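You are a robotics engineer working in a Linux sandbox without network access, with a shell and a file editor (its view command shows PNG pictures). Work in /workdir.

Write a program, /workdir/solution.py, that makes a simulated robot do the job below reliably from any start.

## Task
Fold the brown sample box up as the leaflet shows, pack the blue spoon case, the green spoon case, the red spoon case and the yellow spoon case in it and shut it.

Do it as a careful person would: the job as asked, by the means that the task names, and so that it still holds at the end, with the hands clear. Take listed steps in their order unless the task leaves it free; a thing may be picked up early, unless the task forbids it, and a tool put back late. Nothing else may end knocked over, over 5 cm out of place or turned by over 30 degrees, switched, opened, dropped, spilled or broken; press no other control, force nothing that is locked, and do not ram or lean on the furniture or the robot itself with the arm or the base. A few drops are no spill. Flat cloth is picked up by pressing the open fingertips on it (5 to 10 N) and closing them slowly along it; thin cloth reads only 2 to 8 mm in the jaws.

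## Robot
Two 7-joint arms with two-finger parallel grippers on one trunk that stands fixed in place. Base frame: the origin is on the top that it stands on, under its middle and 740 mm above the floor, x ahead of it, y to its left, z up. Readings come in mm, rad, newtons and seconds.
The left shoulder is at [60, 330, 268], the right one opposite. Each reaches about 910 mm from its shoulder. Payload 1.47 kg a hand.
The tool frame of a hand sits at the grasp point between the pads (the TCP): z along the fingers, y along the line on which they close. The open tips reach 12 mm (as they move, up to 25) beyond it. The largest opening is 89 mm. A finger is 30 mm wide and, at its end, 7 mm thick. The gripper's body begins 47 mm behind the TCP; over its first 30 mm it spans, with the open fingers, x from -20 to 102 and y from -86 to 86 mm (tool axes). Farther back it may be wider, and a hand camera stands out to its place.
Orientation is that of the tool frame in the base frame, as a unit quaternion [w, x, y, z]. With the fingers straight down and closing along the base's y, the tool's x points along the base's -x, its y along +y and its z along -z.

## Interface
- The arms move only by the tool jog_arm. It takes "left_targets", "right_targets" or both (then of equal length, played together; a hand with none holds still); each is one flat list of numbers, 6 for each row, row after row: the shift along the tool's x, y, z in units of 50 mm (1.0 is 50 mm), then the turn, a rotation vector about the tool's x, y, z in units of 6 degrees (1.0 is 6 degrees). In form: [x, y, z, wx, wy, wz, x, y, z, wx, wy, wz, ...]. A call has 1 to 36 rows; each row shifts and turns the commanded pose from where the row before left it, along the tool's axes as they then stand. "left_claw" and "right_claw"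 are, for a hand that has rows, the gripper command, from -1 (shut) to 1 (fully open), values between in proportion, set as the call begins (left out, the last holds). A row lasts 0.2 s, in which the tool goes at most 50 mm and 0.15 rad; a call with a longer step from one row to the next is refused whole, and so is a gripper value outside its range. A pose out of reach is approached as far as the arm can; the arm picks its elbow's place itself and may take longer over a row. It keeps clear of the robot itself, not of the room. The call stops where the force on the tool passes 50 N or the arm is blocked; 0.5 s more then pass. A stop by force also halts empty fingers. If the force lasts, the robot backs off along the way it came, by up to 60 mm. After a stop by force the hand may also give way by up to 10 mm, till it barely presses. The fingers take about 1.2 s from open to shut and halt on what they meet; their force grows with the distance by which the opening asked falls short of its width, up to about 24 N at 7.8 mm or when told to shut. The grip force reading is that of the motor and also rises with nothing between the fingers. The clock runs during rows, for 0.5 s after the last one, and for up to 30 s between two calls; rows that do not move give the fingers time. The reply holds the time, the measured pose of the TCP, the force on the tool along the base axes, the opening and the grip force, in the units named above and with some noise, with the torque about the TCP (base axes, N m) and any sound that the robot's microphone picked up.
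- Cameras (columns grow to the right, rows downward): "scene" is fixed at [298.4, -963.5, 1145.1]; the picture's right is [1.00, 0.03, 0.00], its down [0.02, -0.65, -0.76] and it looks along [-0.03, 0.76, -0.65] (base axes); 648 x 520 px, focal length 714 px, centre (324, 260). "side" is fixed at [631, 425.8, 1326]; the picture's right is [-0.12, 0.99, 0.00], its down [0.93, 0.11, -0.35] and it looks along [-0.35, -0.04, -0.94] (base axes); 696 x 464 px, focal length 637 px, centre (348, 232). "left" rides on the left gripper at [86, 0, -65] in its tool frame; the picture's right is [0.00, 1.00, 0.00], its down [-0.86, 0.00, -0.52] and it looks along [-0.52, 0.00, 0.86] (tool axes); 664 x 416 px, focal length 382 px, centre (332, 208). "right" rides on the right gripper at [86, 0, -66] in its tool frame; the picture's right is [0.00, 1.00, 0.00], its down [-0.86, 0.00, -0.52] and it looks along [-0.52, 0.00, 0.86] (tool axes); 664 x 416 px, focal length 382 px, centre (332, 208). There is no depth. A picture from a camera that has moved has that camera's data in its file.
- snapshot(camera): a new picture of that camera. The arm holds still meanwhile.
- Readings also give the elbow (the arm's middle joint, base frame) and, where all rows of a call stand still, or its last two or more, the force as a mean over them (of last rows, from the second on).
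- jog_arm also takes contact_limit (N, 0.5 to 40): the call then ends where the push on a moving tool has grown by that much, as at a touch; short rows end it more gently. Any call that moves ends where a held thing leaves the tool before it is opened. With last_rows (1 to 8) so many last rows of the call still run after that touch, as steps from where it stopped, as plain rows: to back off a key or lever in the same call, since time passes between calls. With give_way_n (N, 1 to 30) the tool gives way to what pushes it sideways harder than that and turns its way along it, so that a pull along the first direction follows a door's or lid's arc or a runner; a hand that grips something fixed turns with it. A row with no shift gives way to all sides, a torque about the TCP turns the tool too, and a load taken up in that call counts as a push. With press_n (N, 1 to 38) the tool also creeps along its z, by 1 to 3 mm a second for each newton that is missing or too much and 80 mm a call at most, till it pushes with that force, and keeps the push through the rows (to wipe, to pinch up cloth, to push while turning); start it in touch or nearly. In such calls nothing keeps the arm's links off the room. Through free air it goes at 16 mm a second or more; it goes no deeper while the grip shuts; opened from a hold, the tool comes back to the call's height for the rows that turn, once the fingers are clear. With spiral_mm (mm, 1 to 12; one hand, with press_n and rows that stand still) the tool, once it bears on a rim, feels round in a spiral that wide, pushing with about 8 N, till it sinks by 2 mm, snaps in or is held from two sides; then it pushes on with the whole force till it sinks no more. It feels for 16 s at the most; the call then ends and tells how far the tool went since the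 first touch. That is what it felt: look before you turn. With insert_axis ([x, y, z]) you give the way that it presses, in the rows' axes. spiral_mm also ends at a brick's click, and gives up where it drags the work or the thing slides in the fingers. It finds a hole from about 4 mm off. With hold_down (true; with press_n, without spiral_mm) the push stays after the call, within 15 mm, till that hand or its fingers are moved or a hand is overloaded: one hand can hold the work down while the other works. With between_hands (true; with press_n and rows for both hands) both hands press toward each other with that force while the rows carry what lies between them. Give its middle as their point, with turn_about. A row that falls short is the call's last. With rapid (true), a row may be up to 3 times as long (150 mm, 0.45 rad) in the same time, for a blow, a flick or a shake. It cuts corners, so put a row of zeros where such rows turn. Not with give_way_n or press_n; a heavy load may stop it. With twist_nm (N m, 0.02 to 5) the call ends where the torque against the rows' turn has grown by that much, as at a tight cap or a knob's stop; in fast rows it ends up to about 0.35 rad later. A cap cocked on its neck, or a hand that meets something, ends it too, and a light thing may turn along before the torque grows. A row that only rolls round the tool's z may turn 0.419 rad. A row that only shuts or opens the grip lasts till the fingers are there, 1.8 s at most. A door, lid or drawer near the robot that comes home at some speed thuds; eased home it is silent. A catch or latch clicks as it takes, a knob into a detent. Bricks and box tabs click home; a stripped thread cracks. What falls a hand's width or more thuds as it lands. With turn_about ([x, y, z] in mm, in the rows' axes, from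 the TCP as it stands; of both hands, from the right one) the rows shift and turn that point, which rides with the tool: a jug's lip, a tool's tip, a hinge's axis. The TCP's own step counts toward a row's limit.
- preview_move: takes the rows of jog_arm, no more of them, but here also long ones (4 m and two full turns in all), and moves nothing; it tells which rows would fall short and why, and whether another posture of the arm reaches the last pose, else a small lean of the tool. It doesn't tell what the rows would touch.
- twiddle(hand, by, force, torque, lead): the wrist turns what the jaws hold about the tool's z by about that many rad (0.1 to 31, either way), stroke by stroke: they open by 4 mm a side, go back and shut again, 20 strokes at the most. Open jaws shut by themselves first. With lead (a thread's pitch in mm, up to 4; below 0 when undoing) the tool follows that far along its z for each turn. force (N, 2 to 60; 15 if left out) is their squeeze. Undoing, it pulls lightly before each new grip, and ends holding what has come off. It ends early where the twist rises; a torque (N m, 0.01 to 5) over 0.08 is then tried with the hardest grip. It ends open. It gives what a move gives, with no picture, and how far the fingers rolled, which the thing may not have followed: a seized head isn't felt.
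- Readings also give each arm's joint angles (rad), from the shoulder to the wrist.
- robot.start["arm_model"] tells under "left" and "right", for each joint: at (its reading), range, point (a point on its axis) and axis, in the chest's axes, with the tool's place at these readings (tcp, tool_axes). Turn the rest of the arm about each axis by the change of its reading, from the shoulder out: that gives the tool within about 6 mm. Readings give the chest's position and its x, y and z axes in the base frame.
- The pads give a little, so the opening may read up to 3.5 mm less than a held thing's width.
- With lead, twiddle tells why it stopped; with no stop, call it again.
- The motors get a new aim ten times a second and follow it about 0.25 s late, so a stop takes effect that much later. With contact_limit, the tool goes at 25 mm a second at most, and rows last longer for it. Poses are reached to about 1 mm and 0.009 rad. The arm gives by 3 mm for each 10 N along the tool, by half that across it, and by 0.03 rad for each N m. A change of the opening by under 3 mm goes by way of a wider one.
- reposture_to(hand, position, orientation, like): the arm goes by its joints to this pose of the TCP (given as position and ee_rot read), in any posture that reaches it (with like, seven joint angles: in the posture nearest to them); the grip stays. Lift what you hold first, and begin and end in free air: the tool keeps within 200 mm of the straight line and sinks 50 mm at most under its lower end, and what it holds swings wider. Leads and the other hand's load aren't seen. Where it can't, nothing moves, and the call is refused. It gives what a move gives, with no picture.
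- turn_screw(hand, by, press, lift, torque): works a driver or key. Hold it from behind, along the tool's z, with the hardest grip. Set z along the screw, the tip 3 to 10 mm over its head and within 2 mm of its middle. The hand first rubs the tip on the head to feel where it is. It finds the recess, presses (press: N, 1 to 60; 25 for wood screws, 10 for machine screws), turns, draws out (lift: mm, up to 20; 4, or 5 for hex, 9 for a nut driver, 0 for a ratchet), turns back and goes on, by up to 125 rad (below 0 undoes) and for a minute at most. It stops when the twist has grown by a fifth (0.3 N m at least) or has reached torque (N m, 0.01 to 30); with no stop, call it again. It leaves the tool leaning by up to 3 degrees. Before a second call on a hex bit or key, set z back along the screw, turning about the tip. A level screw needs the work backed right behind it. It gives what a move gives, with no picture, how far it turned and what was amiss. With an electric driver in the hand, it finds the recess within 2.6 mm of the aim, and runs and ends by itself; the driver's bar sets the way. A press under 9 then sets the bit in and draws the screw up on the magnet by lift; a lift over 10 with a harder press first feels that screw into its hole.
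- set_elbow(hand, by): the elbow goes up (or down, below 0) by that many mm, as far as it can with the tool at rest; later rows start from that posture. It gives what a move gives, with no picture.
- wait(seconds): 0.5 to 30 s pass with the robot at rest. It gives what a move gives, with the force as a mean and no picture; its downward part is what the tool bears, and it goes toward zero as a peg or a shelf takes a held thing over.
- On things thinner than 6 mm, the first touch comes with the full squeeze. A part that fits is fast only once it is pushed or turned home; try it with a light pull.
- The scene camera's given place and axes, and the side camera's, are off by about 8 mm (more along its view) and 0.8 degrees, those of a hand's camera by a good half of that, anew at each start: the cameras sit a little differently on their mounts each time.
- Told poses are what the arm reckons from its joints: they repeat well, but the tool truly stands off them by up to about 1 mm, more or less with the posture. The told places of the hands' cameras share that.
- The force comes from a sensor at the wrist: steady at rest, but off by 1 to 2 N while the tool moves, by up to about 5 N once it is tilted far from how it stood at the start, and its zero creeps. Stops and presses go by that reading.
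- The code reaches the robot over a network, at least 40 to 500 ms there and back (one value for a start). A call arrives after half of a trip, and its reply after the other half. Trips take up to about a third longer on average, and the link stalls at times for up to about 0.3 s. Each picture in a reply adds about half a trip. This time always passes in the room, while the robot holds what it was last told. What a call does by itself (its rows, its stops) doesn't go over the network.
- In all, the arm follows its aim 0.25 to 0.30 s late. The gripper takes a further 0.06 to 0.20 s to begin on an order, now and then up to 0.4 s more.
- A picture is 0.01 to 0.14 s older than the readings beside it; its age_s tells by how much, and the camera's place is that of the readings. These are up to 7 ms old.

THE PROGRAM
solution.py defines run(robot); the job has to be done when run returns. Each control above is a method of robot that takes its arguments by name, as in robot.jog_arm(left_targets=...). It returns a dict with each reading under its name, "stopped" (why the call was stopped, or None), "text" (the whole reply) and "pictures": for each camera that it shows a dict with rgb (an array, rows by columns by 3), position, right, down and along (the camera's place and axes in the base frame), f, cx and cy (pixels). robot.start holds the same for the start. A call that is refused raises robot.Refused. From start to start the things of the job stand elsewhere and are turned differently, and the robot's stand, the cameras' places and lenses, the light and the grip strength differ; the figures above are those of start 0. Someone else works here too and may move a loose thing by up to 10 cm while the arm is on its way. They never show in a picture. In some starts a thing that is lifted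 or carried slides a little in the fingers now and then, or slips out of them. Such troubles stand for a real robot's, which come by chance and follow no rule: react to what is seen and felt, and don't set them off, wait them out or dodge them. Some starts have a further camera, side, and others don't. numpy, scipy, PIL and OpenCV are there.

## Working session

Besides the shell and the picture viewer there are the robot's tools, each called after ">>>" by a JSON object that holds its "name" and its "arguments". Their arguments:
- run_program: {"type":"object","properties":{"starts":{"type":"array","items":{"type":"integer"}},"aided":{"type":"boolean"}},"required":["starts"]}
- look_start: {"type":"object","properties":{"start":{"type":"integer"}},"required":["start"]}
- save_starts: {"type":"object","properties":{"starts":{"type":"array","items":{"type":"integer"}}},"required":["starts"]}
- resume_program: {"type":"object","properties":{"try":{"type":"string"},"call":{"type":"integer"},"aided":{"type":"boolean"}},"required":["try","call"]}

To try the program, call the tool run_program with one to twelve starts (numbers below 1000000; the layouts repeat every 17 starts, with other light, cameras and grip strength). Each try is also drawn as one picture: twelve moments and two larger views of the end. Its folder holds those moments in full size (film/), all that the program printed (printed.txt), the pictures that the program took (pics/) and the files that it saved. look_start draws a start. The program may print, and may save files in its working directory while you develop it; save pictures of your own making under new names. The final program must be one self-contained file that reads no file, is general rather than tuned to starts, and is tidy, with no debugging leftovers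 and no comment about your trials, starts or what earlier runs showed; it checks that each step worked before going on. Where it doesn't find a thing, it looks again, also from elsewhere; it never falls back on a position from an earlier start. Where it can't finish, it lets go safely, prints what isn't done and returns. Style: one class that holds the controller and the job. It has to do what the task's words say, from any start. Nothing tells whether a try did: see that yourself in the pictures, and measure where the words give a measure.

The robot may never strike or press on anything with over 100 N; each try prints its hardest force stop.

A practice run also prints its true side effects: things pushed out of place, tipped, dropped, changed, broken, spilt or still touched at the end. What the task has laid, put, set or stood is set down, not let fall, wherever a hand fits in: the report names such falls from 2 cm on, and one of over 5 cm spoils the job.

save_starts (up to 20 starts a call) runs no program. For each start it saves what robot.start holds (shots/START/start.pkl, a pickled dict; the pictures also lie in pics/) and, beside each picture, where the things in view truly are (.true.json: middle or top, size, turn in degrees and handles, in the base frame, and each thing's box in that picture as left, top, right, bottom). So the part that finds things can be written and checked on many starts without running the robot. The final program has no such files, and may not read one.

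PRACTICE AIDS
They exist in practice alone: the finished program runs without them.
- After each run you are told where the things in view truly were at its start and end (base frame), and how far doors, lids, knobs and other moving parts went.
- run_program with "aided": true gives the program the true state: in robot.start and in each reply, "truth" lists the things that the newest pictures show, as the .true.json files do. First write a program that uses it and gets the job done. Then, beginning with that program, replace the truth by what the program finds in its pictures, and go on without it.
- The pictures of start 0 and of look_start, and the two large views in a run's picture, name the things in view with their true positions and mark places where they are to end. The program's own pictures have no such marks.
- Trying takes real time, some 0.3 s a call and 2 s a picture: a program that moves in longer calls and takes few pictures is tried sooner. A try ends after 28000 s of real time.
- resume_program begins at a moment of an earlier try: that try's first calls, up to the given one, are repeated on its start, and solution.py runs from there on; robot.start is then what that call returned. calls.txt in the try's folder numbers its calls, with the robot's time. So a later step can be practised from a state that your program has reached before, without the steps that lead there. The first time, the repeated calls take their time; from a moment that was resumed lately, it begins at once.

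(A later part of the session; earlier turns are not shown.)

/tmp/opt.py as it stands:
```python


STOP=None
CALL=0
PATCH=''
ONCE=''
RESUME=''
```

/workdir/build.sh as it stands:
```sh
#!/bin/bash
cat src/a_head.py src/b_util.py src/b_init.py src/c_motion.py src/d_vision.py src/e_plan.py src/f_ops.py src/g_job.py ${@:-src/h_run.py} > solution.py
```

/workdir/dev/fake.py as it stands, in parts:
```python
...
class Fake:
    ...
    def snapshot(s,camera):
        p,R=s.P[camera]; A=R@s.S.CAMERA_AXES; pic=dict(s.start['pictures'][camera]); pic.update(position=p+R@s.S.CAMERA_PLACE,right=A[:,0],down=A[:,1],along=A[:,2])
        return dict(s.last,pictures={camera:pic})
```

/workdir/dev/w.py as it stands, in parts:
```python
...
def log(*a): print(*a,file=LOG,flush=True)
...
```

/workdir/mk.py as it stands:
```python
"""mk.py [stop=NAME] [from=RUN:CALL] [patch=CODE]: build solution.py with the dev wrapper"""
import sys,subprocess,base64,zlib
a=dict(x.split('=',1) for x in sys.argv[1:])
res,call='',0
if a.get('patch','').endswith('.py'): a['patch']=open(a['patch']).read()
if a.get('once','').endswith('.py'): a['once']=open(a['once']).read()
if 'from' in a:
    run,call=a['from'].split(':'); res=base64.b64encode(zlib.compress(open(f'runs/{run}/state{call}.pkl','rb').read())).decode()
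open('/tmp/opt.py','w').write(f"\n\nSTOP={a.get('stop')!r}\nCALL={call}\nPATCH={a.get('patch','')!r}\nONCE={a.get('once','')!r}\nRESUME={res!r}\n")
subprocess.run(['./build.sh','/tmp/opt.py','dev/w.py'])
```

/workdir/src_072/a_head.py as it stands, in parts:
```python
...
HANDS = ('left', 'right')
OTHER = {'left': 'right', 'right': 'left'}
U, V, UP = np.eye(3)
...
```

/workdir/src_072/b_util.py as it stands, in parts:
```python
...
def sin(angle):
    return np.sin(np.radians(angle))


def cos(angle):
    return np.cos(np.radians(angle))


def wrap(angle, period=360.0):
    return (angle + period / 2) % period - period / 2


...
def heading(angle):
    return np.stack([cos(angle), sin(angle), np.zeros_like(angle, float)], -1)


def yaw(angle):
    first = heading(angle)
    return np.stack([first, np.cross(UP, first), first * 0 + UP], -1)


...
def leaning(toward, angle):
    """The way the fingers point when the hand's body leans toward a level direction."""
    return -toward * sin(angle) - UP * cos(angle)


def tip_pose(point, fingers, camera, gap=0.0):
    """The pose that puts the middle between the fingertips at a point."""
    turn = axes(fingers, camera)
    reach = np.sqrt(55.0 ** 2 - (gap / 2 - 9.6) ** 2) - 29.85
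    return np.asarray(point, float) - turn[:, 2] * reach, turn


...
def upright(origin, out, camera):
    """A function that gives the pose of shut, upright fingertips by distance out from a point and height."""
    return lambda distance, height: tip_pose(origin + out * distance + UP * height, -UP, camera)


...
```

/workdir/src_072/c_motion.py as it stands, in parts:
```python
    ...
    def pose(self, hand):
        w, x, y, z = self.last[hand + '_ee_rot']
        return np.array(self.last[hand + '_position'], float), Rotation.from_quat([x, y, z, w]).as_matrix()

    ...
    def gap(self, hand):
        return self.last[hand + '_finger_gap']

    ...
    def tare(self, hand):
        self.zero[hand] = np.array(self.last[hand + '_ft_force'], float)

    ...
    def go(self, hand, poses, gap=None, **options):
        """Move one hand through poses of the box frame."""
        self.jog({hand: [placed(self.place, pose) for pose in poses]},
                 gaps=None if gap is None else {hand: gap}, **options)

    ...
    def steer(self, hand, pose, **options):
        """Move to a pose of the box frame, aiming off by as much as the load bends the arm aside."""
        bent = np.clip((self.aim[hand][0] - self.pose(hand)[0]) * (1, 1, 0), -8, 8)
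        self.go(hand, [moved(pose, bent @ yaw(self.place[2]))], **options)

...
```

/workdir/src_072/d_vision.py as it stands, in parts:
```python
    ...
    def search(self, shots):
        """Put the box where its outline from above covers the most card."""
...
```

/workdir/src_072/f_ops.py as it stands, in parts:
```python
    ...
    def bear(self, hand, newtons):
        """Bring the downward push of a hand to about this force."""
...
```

>>> {"name": "resume_program", "arguments": {"try": "072_start42", "call": 337, "aided": true}}

```text
start 42: the program ran to its end; ended at 755 s after 132 calls; force stops 0; side effects: none; picture: runs/073_start42/film.png
truly, at the start (base frame, mm): brown sample box middle [64.0, -163.0, 2.0], turned -86.0 degrees; blue spoon case middle [104.0, -537.0, 14.0], turned 0.0 degrees; brown sample box inside top [66.0, -163.0, 3.0], turned -86.0 degrees; green spoon case middle [201.0, -542.0, 14.0], turned -5.0 degrees; red spoon case middle [108.0, -463.0, 14.0], turned -7.0 degrees; yellow spoon case middle [206.0, -469.0, 14.0], turned -1.0 degrees; box leaflet middle [492.0, -116.0, 133.0], turned -74.0 degrees; brown sample box lid flap middle [319.0, -145.0, 2.0], turned to 0.0 degrees (shut 90.0, open 0.0); brown sample box left lid wing middle [234.0, -46.0, 2.0], turned to 0.0 degrees (shut 90.0, open 0.0); brown sample box lid middle [239.0, -150.0, 2.0], turned to -0.0 degrees (shut 90.0, open 0.0); brown sample box right lid wing middle [249.0, -254.0, 2.0], turned to 0.0 degrees (shut 90.0, open 0.0); blue t-shirt middle [281.0, -750.0, 22.0], its own corners (two of the hem, then the upper outer ends) [[441.0, -860.0, 40.0], [171.0, -851.0, 34.0], [124.0, -728.0, 20.0], [419.0, -704.0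, 36.0]], the middle of its top edge [247.0, -626.0, 44.0], 23% lying open; brown sample box left back ear middle [145.0, -42.0, 2.0], turned to 0.0 degrees (shut 90.0, open 0.0); brown sample box back wall middle [154.0, -157.0, 2.0], turned to -0.0 degrees (shut 90.0, open 0.0); laundry basket middle [285.0, -750.0, 25.0], turned -90.0 degrees; steel tray middle [155.0, -503.0, 6.0], turned -3.0 degrees
truly, at the end (base frame, mm): brown sample box middle [296.0, 201.0, 2.0], turned -55.0 degrees; blue spoon case middle [104.0, -537.0, 14.0], turned 0.0 degrees; brown sample box inside top [297.0, 202.0, 3.0], turned -55.0 degrees; green spoon case middle [201.0, -542.0, 14.0], turned -5.0 degrees; red spoon case middle [108.0, -463.0, 14.0], turned -7.0 degrees; yellow spoon case middle [206.0, -469.0, 14.0], turned -1.0 degrees; brown sample box wall top middle [243.0, 165.0, 49.0], turned to 89.6 degrees (shut 90.0, open 0.0); brown sample box inner wall middle [247.0, 167.0, 25.0], turned to 89.5 degrees (shut 90.0, open 0.0); brown sample box front wall middle [241.0, 163.0, 25.0], turned to 89.4 degrees (shut 90.0, open 0.0); brown sample box right front ear middle [279.0, 113.0, 25.0], turned to 89.6 degrees (shut 90.0, open 0.0); brown sample box left back ear middle [313.0, 292.0, 25.0], turned to 83.5 degrees (shut 90.0, open 0.0); brown sample box left side middle [244.0, 276.0, 25.0], turned to 89.2 degrees (shut 90.0, open 0.0); brown sample box right side middle [348.0, 125.0, 25.0], turned to 89.2 degrees (shut 90.0, open 0.0); brown sample box left front ear middle [208.0, 216.0, 25.0], turned to 89.6 degrees (shut 90.0, open 0.0); brown sample box back wall middle [370.0, 252.0, 2.0], turned to 0.0 degrees (shut 90.0, open 0.0); brown sample box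 right back ear middle [384.0, 182.0, 25.0], turned to 91.8 degrees (shut 90.0, open 0.0)
truly, parts that move: brown sample box lid flap turns from 90 (shut) to 0 (open) degrees: 0 at the start, 0 to 140.3 on the way, 71 at the end; brown sample box left lid wing turns from 90 (shut) to 0 (open) degrees: 0 at the start, 0 to 0.5 on the way, 0.4 at the end; brown sample box lid turns from 90 (shut) to 0 (open) degrees: -0 at the start, -0.1 to 1.4 on the way, -0 at the end; brown sample box right lid wing turns from 90 (shut) to 0 (open) degrees: 0 at the start, 0 to 0.2 on the way, 0.2 at the end; brown sample box left back ear turns from 90 (shut) to 0 (open) degrees: 0 at the start, -54.5 to 154.5 on the way, 83.5 at the end; brown sample box back wall turns from 90 (shut) to 0 (open) degrees: -0 at the start, -0.3 to 2.8 on the way, 0 at the end; brown sample box left side turns from 90 (shut) to 0 (open) degrees: 0 at the start, 0 to 154.9 on the way, 89.2 at the end; brown sample box right back ear turns from 90 (shut) to 0 (open) degrees: 0 at the start, -38 to 155.4 on the way, 91.8 at the end
stopped
```

```bash
cd /workdir; cat > trc.sh <<'E'
#!/bin/bash
# trc.sh RUN [from to]: each traced move with the true angles after it
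grep -v -E 'snap|FIT|TRU|TEXT|ARM' runs/$1/log.txt | sed -E 's/ [lr] F\[[^]]*\]//g; s/ [0-9]+s (jog|rep|wai) / /; s/[a-z_]+\/([a-z_]+) /\1 /g; s/[a-z_]+\/([a-z_]+) /\1 /; s/ +/ /g; s/\[ /[/g' | python3 -c "
import sys,re
prev=''
for l in sys.stdin:
    l=l.rstrip()
    if 'TRC' in l:
        d=dict(re.findall(r'([A-Z]+)=(-?\d+)',l)); e=re.search(r'ERR \[([^]]*)\]',l)
        n=int(prev.split()[0])
        if ${2:-0}<=n<=${3:-99999}: print(prev[:70].ljust(70),'| ${4:-FW WT IW}'[:2],*[k+'='+d.get(k,'0') for k in '${4:-FW WT IW LFE RFE LS RS}'.split()],'e',e and e[1].split()[0])
    elif l.startswith(('==','!!')): print(l[:100])
    prev=l
"
E
chmod +x trc.sh; ./trc.sh 073_start42
```

```text
== STEP front wall call 338 try 0 t 584 real 744 mem 162
354 grip L [-95. -133.4 133.2] F[-0.1 0.2 -0.5] g0.0 R [-32.9 91.6 269 |  FW=0 WT=0 IW=0 LFE=0 RFE=75 LS=80 RS=78 e -0.4
356 travel R [179.5 15. 125.1] F[0.1 -0.1 0.3] g0.0                    |  FW=0 WT=0 IW=0 LFE=0 RFE=75 LS=80 RS=78 e -0.4
358 travel L [-31.3 -47.6 125.3] F[-0.2 0.3 -0.4] g0.0                 |  FW=0 WT=0 IW=0 LFE=0 RFE=75 LS=80 RS=78 e -0.4
382 lift_front R [148.8 29.8 64.1] F[0.1 0.2 0.2] g59.6                |  FW=0 WT=11 IW=2 LFE=77 RFE=75 LS=81 RS=78 e 4.7
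384 descend                                                            |  FW=0 WT=11 IW=2 LFE=77 RFE=75 LS=81 RS=78 e 4.7
386 descend R [148.9 29.6 25.9] F[-0.2 0.1 1.3] g59.6                  |  FW=0 WT=9 IW=2 LFE=77 RFE=75 LS=81 RS=78 e 4.2
388 lift_front R [122.8 29.6 45.4] F[7.7 0.5 2.8] g61.2                |  FW=0 WT=25 IW=11 LFE=77 RFE=75 LS=81 RS=78 e 4.2
390 lift_front R [111.1 28.9 47.7] F[-4.5 -1.6 0.3] g3.2               |  FW=11 WT=57 IW=20 LFE=77 RFE=75 LS=80 RS=78 e 4.2
392 lift_front R [69.2 29.9 91. ] F[3. -1.6 -5.9] g3.2                 |  FW=78 WT=12 IW=-1 LFE=86 RFE=85 LS=75 RS=73 e 4.4
394 lift_front R [72.2 29.7 98.4] F[0.1 0.3 0.5] g40.0                 |  FW=54 WT=28 IW=6 LFE=78 RFE=76 LS=76 RS=73 e 4.4
396 lift_front R [85.1 30. 134.3] F[-0.2 -0.3 0.1] g40.0               |  FW=36 WT=27 IW=7 LFE=77 RFE=76 LS=76 RS=73 e 4.4
398 roll_front R [166.7 29.5 83. ] F[-0.2 -0.3 0.3] g40.0              |  FW=36 WT=27 IW=7 LFE=77 RFE=76 LS=76 RS=73 e 4.4
400 roll_front R [56.7 29.6 88.6] F[-0.4 -0.6 6. ] g40.7               |  FW=83 WT=56 IW=16 LFE=95 RFE=100 LS=78 RS=75 e 4.4
402 bear L [-34. -44.6 26.3] F[-0.3 -0.3 21.4] g0.0                    |  FW=83 WT=56 IW=16 LFE=95 RFE=100 LS=78 RS=75 e 4.4
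404 bear L [-34. -44.6 26.2] F[0.6 -0.8 24.7] g0.0                     |  FW=83 WT=56 IW=16 LFE=95 RFE=100 LS=78 RS=75 e 4.4
406 steer R [54.1 29.5 80.4] F[-1.4 -0.5 7.4] g41.2                    |  FW=80 WT=69 IW=18 LFE=92 RFE=100 LS=83 RS=80 e 4.4
408 steer R [51.7 29.6 74.2] F[3.1 1.6 19.3] g42.8                     |  FW=72 WT=79 IW=14 LFE=87 RFE=92 LS=84 RS=83 e 4.4
410 steer R [50.2 29.3 62.8] F[-1.2 -0.9 13.4] g44.0                   |  FW=91 WT=97 IW=17 LFE=96 RFE=95 LS=92 RS=92 e 4.4
412 steer R [50.1 29.2 57.5] F[-0.2 -0.5 19.1] g40.0                   |  FW=91 WT=98 IW=39 LFE=93 RFE=92 LS=92 RS=91 e 4.4
414 steer R [55.8 29.4 49.4] F[1.7 -1.3 16.4] g36.4                    |  FW=91 WT=98 IW=58 LFE=91 RFE=90 LS=92 RS=91 e 4.4
416 steer R [55.7 29.2 44.8] F[6.3 0.3 24.3] g40.0                     |  FW=91 WT=97 IW=58 LFE=91 RFE=90 LS=92 RS=91 e 4.4
418 roll_front R [55.3 29.3 43.5] F[5.5 4.2 23.7] g41.2                |  FW=91 WT=97 IW=59 LFE=91 RFE=90 LS=92 RS=91 e 4.4
420 roll_front R [55.4 29.4 43.4] F[-3.3 1.2 14.9] g41.2               |  FW=91 WT=97 IW=59 LFE=90 RFE=90 LS=92 RS=91 e 4.4
422 roll_front R [56.9 29.2 43.9] F[-6.9 -0.4 9.3] g40.7               |  FW=89 WT=96 IW=63 LFE=90 RFE=90 LS=90 RS=90 e 4.4
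424 roll_front R [58.7 28.8 45.1] F[-9.6 -2.5 4.4] g39.6               |  FW=89 WT=94 IW=66 LFE=90 RFE=90 LS=90 RS=90 e 3.6
426 roll_front R [59.4 29. 51.5] F[-8.4 -2. 5.7] g33.6                 |  FW=89 WT=94 IW=66 LFE=90 RFE=90 LS=90 RS=90 e 3.
428 roll_front R [59. 28.9 59.4] F[-3.8 1.1 13.3] g23.9                |  FW=89 WT=94 IW=66 LFE=90 RFE=90 LS=90 RS=90 e 3.
430 grip R [52.5 28.9 68.8] F[-1.3 0.2 4.5] g41.6                      |  FW=77 WT=72 IW=43 LFE=88 RFE=88 LS=88 RS=88 e 3.
432 steer R [65.4 31.8 75.4] F[-0. -0.4 1.2] g39.6                     |  FW=73 WT=68 IW=43 LFE=88 RFE=88 LS=87 RS=87 e 3.
434 steer R [52.6 29.5 63.9] F[0.9 0.5 3.2] g40.0                      |  FW=80 WT=74 IW=47 LFE=89 RFE=89 LS=90 RS=90 e 3.
436 steer R [50.2 29.2 54.9] F[-0.7 -0.5 4.1] g40.0                    |  FW=83 WT=71 IW=58 LFE=89 RFE=89 LS=90 RS=90 e 3.
438 steer R [52.1 30.6 44.9] F[-1.6 -0.2 2.4] g34.4                    |  FW=87 WT=86 IW=60 LFE=89 RFE=89 LS=89 RS=89 e 3.
440 steer R [54.3 30.5 39.5] F[-2.2 0.1 2.6] g29.5                     |  FW=88 WT=92 IW=64 LFE=90 RFE=90 LS=89 RS=89 e 3.
442 steer R [54.8 29.7 32.1] F[-2.6 0.4 2.9] g29.5                     |  FW=89 WT=94 IW=65 LFE=90 RFE=90 LS=90 RS=90 e 3.
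444 roll_front R [59.8 28.9 32.7] F[-0.2 2.8 8.7] g9.2                 |  FW=90 WT=71 IW=109 LFE=90 RFE=90 LS=88 RS=88 e 3.
446 grip R [59.8 28.8 32.8] F[-0.2 0. 0.4] g23.9                       |  FW=90 WT=77 IW=102 LFE=90 RFE=90 LS=89 RS=89 e 3.
448 let_go R [60.7 28.9 40. ] F[-0.1 -0. 0.4] g23.9                    |  FW=90 WT=78 IW=101 LFE=90 RFE=90 LS=89 RS=89 e 3.
450 rise R [61. 29.6 125.2] F[-0.1 -0. 0.5] g23.9                      |  FW=90 WT=78 IW=101 LFE=90 RFE=90 LS=89 RS=89 e 3.
452 grip R [60.8 29.5 125.2] F[-0.1 -0. 0.2] g0.0                      |  FW=90 WT=78 IW=101 LFE=90 RFE=90 LS=89 RS=89 e 3.
464 let_go L [-31.1 -48.6 27.6] F[0.1 1.5 2.5] g0.0 R [61. 28.8 74.6]  |  FW=90 WT=90 IW=90 LFE=90 RFE=90 LS=89 RS=89 e 0.6
466 rise L [-30.3 -49.3 124.3] F[-0.1 0.1 0. ] g0.0 R [63. 29. 125.9]  |  FW=89 WT=90 IW=90 LFE=90 RFE=90 LS=89 RS=89 e 0.6
== STEP left wing call 469 try 0 t 755 real 1064 mem 206
```

```bash
cd /workdir; cat > dev/roll.py <<'E'
T=r.r.snapshot(camera='scene'); r.n+=1
for t in T['truth']: r.T[t['name']]=t
b=r.T['brown sample box']; tp=np.array([*b['centre'][:2],b['yaw']-90.]); tp[2]=j.place[2]+wrap(tp[2]-j.place[2],180)
j.place=tp+np.r_[ERR*heading(tp[2])[:2],0]
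hand=min(HANDS,key=lambda h:-j.pose(h)[0][2]); other=OTHER[hand]; j.zero[other]=np.zeros(3); j.tare(hand)
side=V*np.sign(((j.pose(hand)[0]-j.place*(1,1,0))@yaw(j.place[2]))[1]); at=upright(30*side,U,side)
def pad(u,height,gap,lean):
    return tip_pose(U*u+30*side+UP*height+gap/2*(U*cos(lean)-UP*sin(lean)),leaning(U,lean),side,gap)
def roll_front():
    r.trace='roll_front'
    g=OVER[0]
    j.go(hand,[pad(147,110,g,0),pad(147,58,g,0)],gap=g)
    j.go(hand,[pad(u,z,g,l) for u,z,l in OVER[1]],step=6)
    for u,z,g,l in PATH:
        j.bear(other,25); j.steer(hand,pad(u,z,g,l),gap=g,step=3)
    for u, height in ((61, 5), (64, 8), (66, 11), (67, 15), (67, 20), (66, 26)):
        if j.gap(hand) > 12: j.go(hand, [at(u, height)], gap=0, step=2, rest=3)
globals().update(locals())
try: roll_front()
except Trouble as e: log('!!',e)
raise KeyboardInterrupt
E
cat > rt.sh <<'E'
#!/bin/bash
# rt.sh STATE ERR OVER PATH
(echo "ERR=$2; OVER=$3; PATH=$4"; cat dev/roll.py) > /tmp/patch.py; python mk.py from=$1 patch=/tmp/patch.py
E
chmod +x rt.sh; grep -n -E '^(39[5-8]) ' runs/073_start42/log.txt | cut -c1-100; sed -n '1,3p;395,399p' runs/073_start42/calls.txt | cut -c1-120; ls runs/073_start42/*.pkl
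./rt.sh 073_start42:338 4 "(46,[(107,68,0),(77,78,4),(65,81,8),(56.6,78.4,12),(49.3,73.8,16),(43.5,67.4,19),(39.5,60,20)])" "[(37,54,38,20),(33,44,38,14),(31,33,39,6),(31,27,40,0),(35,20,34,0),(39.5,14,29,0),(40.5,6,29,0)]"
```

```text
77:395 snap scene
79:396 678s jog roll_front/lift_front l F[-0.3  0.4 18.3] R [ 85.1  30.  134.3] F[-0.2 -0.3  0.1] g4
80:397 snap scene
82:398 680s jog roll_front l F[-0.2  0.5 18.3] R [166.7  29.5  83. ] F[-0.2 -0.3  0.3] g40.0 
1 3.5 s jog_arm
2 5.1 s reposture_to
3 5.2 s snapshot
395 677.0 s snapshot
396 677.9 s jog_arm
397 678.0 s snapshot
398 679.8 s jog_arm
399 679.9 s snapshot
runs/073_start42/state338.pkl
runs/073_start42/state469.pkl
```

```bash
cd /workdir; python - <<'E'
s=open('mk.py').read()
s=s.replace("""{a.get('stop')!r}\\nCALL={call}""","""{a.get('stop')!r}\\nCALL={a.get('call',call)}""")
open('mk.py','w').write(s)
E
sed -i 's/from=$1 patch/from=${1%@*} call=${1#*@} patch/' rt.sh
./rt.sh 073_start42:338@397 4 "(46,[(107,68,0),(77,78,4),(65,81,8),(56.6,78.4,12),(49.3,73.8,16),(43.5,67.4,19),(39.5,60,20)])" "[(37,54,38,20),(33,44,38,14),(31,33,39,6),(31,27,40,0),(35,20,34,0),(39.5,14,29,0),(40.5,6,29,0)]"; grep -n '^CALL' solution.py
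```

```text
1765:CALL=397
```

>>> {"name": "resume_program", "arguments": {"try": "073_start42", "call": 397, "aided": true}}

```text
start 42: the program did not end by itself; ended at 704 s after 28 calls; force stops 0; side effects: sample box is still touched; sample box front is still touched; sample box inner is still touched; picture: runs/074_start42/film.png
truly, at the start (base frame, mm): brown sample box middle [64.0, -163.0, 2.0], turned -86.0 degrees; blue spoon case middle [104.0, -537.0, 14.0], turned 0.0 degrees; brown sample box inside top [66.0, -163.0, 3.0], turned -86.0 degrees; green spoon case middle [201.0, -542.0, 14.0], turned -5.0 degrees; red spoon case middle [108.0, -463.0, 14.0], turned -7.0 degrees; yellow spoon case middle [206.0, -469.0, 14.0], turned -1.0 degrees; box leaflet middle [492.0, -116.0, 133.0], turned -74.0 degrees; brown sample box lid flap middle [319.0, -145.0, 2.0], turned to 0.0 degrees (shut 90.0, open 0.0); brown sample box left lid wing middle [234.0, -46.0, 2.0], turned to 0.0 degrees (shut 90.0, open 0.0); brown sample box lid middle [239.0, -150.0, 2.0], turned to -0.0 degrees (shut 90.0, open 0.0); brown sample box right lid wing middle [249.0, -254.0, 2.0], turned to 0.0 degrees (shut 90.0, open 0.0); blue t-shirt middle [281.0, -750.0, 22.0], its own corners (two of the hem, then the upper outer ends) [[441.0, -860.0, 40.0], [171.0, -851.0, 34.0], [124.0, -728.0, 20.0], [419.0, -704.0, 36.0]], the middle of its top edge [247.0, -626.0, 44.0], 23% lying open; brown sample box left back ear middle [145.0, -42.0, 2.0], turned to 0.0 degrees (shut 90.0, open 0.0); brown sample box back wall middle [154.0, -157.0, 2.0], turned to -0.0 degrees (shut 90.0, open 0.0); laundry basket middle [285.0, -750.0, 25.0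], turned -90.0 degrees; steel tray middle [155.0, -503.0, 6.0], turned -3.0 degrees
truly, at the end (base frame, mm): brown sample box middle [297.0, 201.0, 1.0], turned -54.0 degrees; brown sample box inside top [298.0, 202.0, 3.0], turned -54.0 degrees; green spoon case middle [201.0, -542.0, 14.0], turned -5.0 degrees; yellow spoon case middle [206.0, -469.0, 14.0], turned -1.0 degrees; brown sample box inner wall middle [248.0, 166.0, 28.0], turned to 109.2 degrees (shut 90.0, open 0.0); brown sample box front wall middle [242.0, 162.0, 25.0], turned to 89.9 degrees (shut 90.0, open 0.0); brown sample box right front ear middle [281.0, 113.0, 25.0], turned to 89.6 degrees (shut 90.0, open 0.0); brown sample box wall top middle [245.0, 164.0, 50.0], turned to 70.9 degrees (shut 90.0, open 0.0); brown sample box left back ear middle [313.0, 293.0, 25.0], turned to 83.5 degrees (shut 90.0, open 0.0); brown sample box left side middle [243.0, 276.0, 25.0], turned to 89.4 degrees (shut 90.0, open 0.0); brown sample box back wall middle [370.0, 253.0, 2.0], turned to 0.2 degrees (shut 90.0, open 0.0); brown sample box right side middle [350.0, 126.0, 25.0], turned to 89.3 degrees (shut 90.0, open 0.0); brown sample box left front ear middle [209.0, 215.0, 25.0], turned to 89.6 degrees (shut 90.0, open 0.0); brown sample box right back ear middle [385.0, 184.0, 25.0], turned to 91.8 degrees (shut 90.0, open 0.0); box leaflet middle [492.0, -116.0, 133.0], turned -74.0 degrees
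truly, parts that move: brown sample box lid flap turns from 90 (shut) to 0 (open) degrees: 0 at the start, 0 to 0 on the way, 0 at the end; brown sample box left lid wing turns from 90 (shut) to 0 (open) degrees: 0 at the start, 0 to 0.4 on the way, 0.4 at the end; brown sample box lid turns from 90 (shut) to 0 (open) degrees: -0 at the start, -0.2 to 0.1 on the way, -0.2 at the end; brown sample box right lid wing turns from 90 (shut) to 0 (open) degrees: 0 at the start, 0 to 0.2 on the way, 0.2 at the end; brown sample box left back ear turns from 90 (shut) to 0 (open) degrees: 0 at the start, 0 to 91.1 on the way, 83.5 at the end; brown sample box back wall turns from 90 (shut) to 0 (open) degrees: -0 at the start, -0.1 to 2.8 on the way, 0.2 at the end; brown sample box right back ear turns from 90 (shut) to 0 (open) degrees: 92 at the start, 91.8 to 92 on the way, 91.8 at the end; brown sample box left side turns from 90 (shut) to 0 (open) degrees: 79.7 at the start, 75.4 to 90.3 on the way, 89.4 at the end
stopped
```

```bash
cd /workdir; ./trc.sh 074_start42; tail -3 runs/074_start42/log.txt | cut -c1-200
```

```text
400 <module>/roll_front R [170.5 30.3 81.2] F[0.3 0.3 0. ] g46.1       |  FW=36 WT=27 IW=7 LFE=77 RFE=76 LS=76 RS=73 e 4.
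402 <module>/roll_front R [68.1 30.2 77.5] F[0.4 0.8 6.3] g46.3        |  FW=86 WT=55 IW=16 LFE=98 RFE=103 LS=79 RS=76 e 4.
404 <module>/bear L [-34.7 -46. 26.3] F[-1.5 0.3 22.1] g0.0            |  FW=86 WT=55 IW=16 LFE=98 RFE=104 LS=79 RS=76 e 4.
406 <module>/steer R [61.8 29.7 74.9] F[-0.3 1.7 7.8] g38.4            |  FW=89 WT=60 IW=17 LFE=103 RFE=109 LS=81 RS=79 e 4.
408 <module>/bear L [-34.8 -46. 26.2] F[-0.6 -0.2 25.3] g0.0           |  FW=89 WT=61 IW=17 LFE=103 RFE=109 LS=81 RS=79 e 4.
410 <module>/steer R [57. 29.5 67.7] F[-1.3 0.6 6.8] g38.4             |  FW=90 WT=75 IW=19 LFE=101 RFE=108 LS=87 RS=88 e 4.
412 <module>/steer R [54.2 29.8 58.4] F[0.2 0.1 5.9] g39.2             |  FW=91 WT=98 IW=18 LFE=92 RFE=92 LS=90 RS=90 e 4.
414 <module>/steer R [48.6 31. 53.8] F[-4.1 -0.9 3. ] g41.2            |  FW=90 WT=98 IW=25 LFE=90 RFE=90 LS=90 RS=90 e 4.
416 <module>/steer R [52.2 31.2 48.3] F[-2.3 1.3 4.9] g34.4            |  FW=90 WT=98 IW=40 LFE=90 RFE=90 LS=90 RS=90 e 4.
418 <module>/steer R [54.3 29.7 41.8] F[-2.7 0.6 4.2] g30.0            |  FW=90 WT=98 IW=54 LFE=90 RFE=90 LS=90 RS=90 e 4.
420 <module>/steer R [54.2 29.2 34.6] F[-4. -0.6 5.1] g30.0            |  FW=90 WT=98 IW=58 LFE=90 RFE=90 LS=90 RS=90 e 4.
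422 <module>/roll_front R [55.8 29.4 35.2] F[-3.3 -0.1 8.6] g18.8      |  FW=89 WT=80 IW=87 LFE=90 RFE=90 LS=90 RS=90 e 4.
424 <module>/roll_front R [59.7 29.5 35.1] F[-4.9 -2.4 2.9] g9.7       |  FW=90 WT=71 IW=109 LFE=90 RFE=90 LS=89 RS=89 e 4.
425 snap scene
  TRC ERR [4. 0. 0.] tilt 0 LBE=84 LS=89 IW=109 LFE=90 WT=71 RFE=90 FW=90 RBE=92 RS=89
END t 704 real 192 mem 163
```

```bash
cd /workdir; sed -i 's/^raise KeyboardInterrupt/j.withdraw(); raise KeyboardInterrupt/; s/^try: roll_front()/try: roll_front(); r.trace=None/' dev/roll.py; ./rt.sh 073_start42:338@397 -4 "(46,[(107,68,0),(77,78,4),(65,81,8),(56.6,78.4,12),(49.3,73.8,16),(43.5,67.4,19),(39.5,60,20)])" "[(37,54,38,20),(33,44,38,14),(31,33,39,6),(31,27,40,0),(35,20,34,0),(39.5,14,29,0),(40.5,6,29,0)]"
```

```text
(no output)
```

>>> {"name": "resume_program", "arguments": {"try": "073_start42", "call": 397, "aided": true}}

```text
start 42: the program did not end by itself; ended at 712 s after 33 calls; force stops 0; side effects: none; picture: runs/075_start42/film.png
truly, at the start (base frame, mm): brown sample box middle [64.0, -163.0, 2.0], turned -86.0 degrees; blue spoon case middle [104.0, -537.0, 14.0], turned 0.0 degrees; brown sample box inside top [66.0, -163.0, 3.0], turned -86.0 degrees; green spoon case middle [201.0, -542.0, 14.0], turned -5.0 degrees; red spoon case middle [108.0, -463.0, 14.0], turned -7.0 degrees; yellow spoon case middle [206.0, -469.0, 14.0], turned -1.0 degrees; box leaflet middle [492.0, -116.0, 133.0], turned -74.0 degrees; brown sample box lid flap middle [319.0, -145.0, 2.0], turned to 0.0 degrees (shut 90.0, open 0.0); brown sample box left lid wing middle [234.0, -46.0, 2.0], turned to 0.0 degrees (shut 90.0, open 0.0); brown sample box lid middle [239.0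, -150.0, 2.0], turned to -0.0 degrees (shut 90.0, open 0.0); brown sample box right lid wing middle [249.0, -254.0, 2.0], turned to 0.0 degrees (shut 90.0, open 0.0); blue t-shirt middle [281.0, -750.0, 22.0], its own corners (two of the hem, then the upper outer ends) [[441.0, -860.0, 40.0], [171.0, -851.0, 34.0], [124.0, -728.0, 20.0], [419.0, -704.0, 36.0]], the middle of its top edge [247.0, -626.0, 44.0], 23% lying open; brown sample box left back ear middle [145.0, -42.0, 2.0], turned to 0.0 degrees (shut 90.0, open 0.0); brown sample box back wall middle [154.0, -157.0, 2.0], turned to -0.0 degrees (shut 90.0, open 0.0); laundry basket middle [285.0, -750.0, 25.0], turned -90.0 degrees; steel tray middle [155.0, -503.0, 6.0], turned -3.0 degrees
truly, at the end (base frame, mm): brown sample box middle [298.0, 201.0, 2.0], turned -54.0 degrees; blue spoon case middle [104.0, -537.0, 14.0], turned 0.0 degrees; brown sample box inside top [299.0, 202.0, 3.0], turned -54.0 degrees; green spoon case middle [201.0, -542.0, 14.0], turned -5.0 degrees; red spoon case middle [108.0, -463.0, 14.0], turned -7.0 degrees; yellow spoon case middle [206.0, -469.0, 14.0], turned -1.0 degrees; brown sample box inner wall middle [236.0, 156.0, 58.0], turned to 61.3 degrees (shut 90.0, open 0.0); brown sample box wall top middle [220.0, 145.0, 42.0], turned to 34.7 degrees (shut 90.0, open 0.0); brown sample box right front ear middle [282.0, 105.0, 31.0], turned to 78.1 degrees (shut 90.0, open 0.0); brown sample box left back ear middle [311.0, 296.0, 29.0], turned to 83.5 degrees (shut 90.0, open 0.0); brown sample box front wall middle [232.0, 153.0, 20.0], turned to 52.1 degrees (shut 90.0, open 0.0); brown sample box left side middle [242.0, 278.0, 25.0], turned to 79.6 degrees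 (shut 90.0, open 0.0); brown sample box right side middle [355.0, 122.0, 25.0], turned to 77.7 degrees (shut 90.0, open 0.0); brown sample box left front ear middle [203.0, 215.0, 30.0], turned to 79.4 degrees (shut 90.0, open 0.0); brown sample box back wall middle [371.0, 254.0, 2.0], turned to 0.0 degrees (shut 90.0, open 0.0); brown sample box right back ear middle [390.0, 180.0, 30.0], turned to 91.8 degrees (shut 90.0, open 0.0)
truly, parts that move: brown sample box lid flap turns from 90 (shut) to 0 (open) degrees: 0 at the start, 0 to 0 on the way, 0 at the end; brown sample box left lid wing turns from 90 (shut) to 0 (open) degrees: 0 at the start, 0 to 0 on the way, 0 at the end; brown sample box lid turns from 90 (shut) to 0 (open) degrees: -0 at the start, -0 to -0 on the way, -0 at the end; brown sample box right lid wing turns from 90 (shut) to 0 (open) degrees: 0 at the start, 0 to 0 on the way, 0 at the end; brown sample box left back ear turns from 90 (shut) to 0 (open) degrees: 0 at the start, 0 to 83.5 on the way, 83.5 at the end; brown sample box back wall turns from 90 (shut) to 0 (open) degrees: -0 at the start, -0 to 0.2 on the way, 0 at the end; brown sample box left side turns from 90 (shut) to 0 (open) degrees: 76.3 at the start, 76.3 to 88.2 on the way, 79.6 at the end; brown sample box inner wall turns from 90 (shut) to 0 (open) degrees: 6.8 at the start, 6.8 to 114.7 on the way, 61.3 at the end
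stopped
```

```bash
cd /workdir; ./trc.sh 075_start42 | sed 's/<module>.//; s/   */ /g'
```

```text
400 roll_front R [169.9 30.3 82. ] F[-0.4 -0.2 0.3] g46.1 | FW=36 WT=27 IW=7 LFE=77 RFE=76 LS=76 RS=73 e -4.
402 roll_front R [67.8 30.4 77.6] F[0.1 0.9 5.3] g46.3 | FW=92 WT=52 IW=15 LFE=104 RFE=110 LS=80 RS=77 e -4.
404 bear L [-26.7 -46. 26.3] F[-1.3 0.2 22.1] g0.0 | FW=92 WT=52 IW=15 LFE=104 RFE=110 LS=80 RS=77 e -4.
406 steer R [64.2 29.7 75. ] F[2.1 2.2 8.1] g39.2 | FW=92 WT=56 IW=19 LFE=105 RFE=111 LS=82 RS=80 e -4.
408 steer R [57.4 29.6 71.4] F[6.3 2.6 14.9] g40.5 | FW=92 WT=52 IW=36 LFE=104 RFE=112 LS=83 RS=82 e -4.
410 bear L [-26.8 -46. 26.2] F[-0.5 -0.2 25.1] g0.0 | FW=92 WT=52 IW=37 LFE=104 RFE=112 LS=83 RS=83 e -4.
412 steer R [52.1 29.5 67.4] F[8.3 4.7 22.2] g45.2 | FW=92 WT=44 IW=53 LFE=103 RFE=110 LS=84 RS=85 e -4.
414 steer R [49.2 29. 64.6] F[6.8 1.9 23.6] g47.2 | FW=91 WT=41 IW=60 LFE=102 RFE=110 LS=84 RS=86 e -4.
416 steer R [49.8 29.2 63.2] F[6.5 2.6 30.7] g46.3 | FW=91 WT=36 IW=70 LFE=100 RFE=108 LS=84 RS=86 e -4.
418 steer R [57.4 32.5 41.2] F[-0.3 -1.3 3.1] g30.0 | FW=89 WT=62 IW=88 LFE=90 RFE=90 LS=87 RS=87 e -4.
420 steer R [57.7 32.8 40.2] F[-0.5 -0.4 0.3] g30.4 stopped i | FW=88 WT=61 IW=89 LFE=89 RFE=90 LS=87 RS=87 e -4.
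422 steer L [-27.1 -46.1 26.6] F[0.6 -3.6 13.4] g0.0 R [57. 3 | FW=89 WT=61 IW=93 LFE=90 RFE=90 LS=87 RS=87 e -4.
424 roll_front R [64.5 31.8 28.7] F[5.8 2. 2.2] g9.2 | FW=90 WT=65 IW=115 LFE=90 RFE=90 LS=88 RS=88 e -1.8
```

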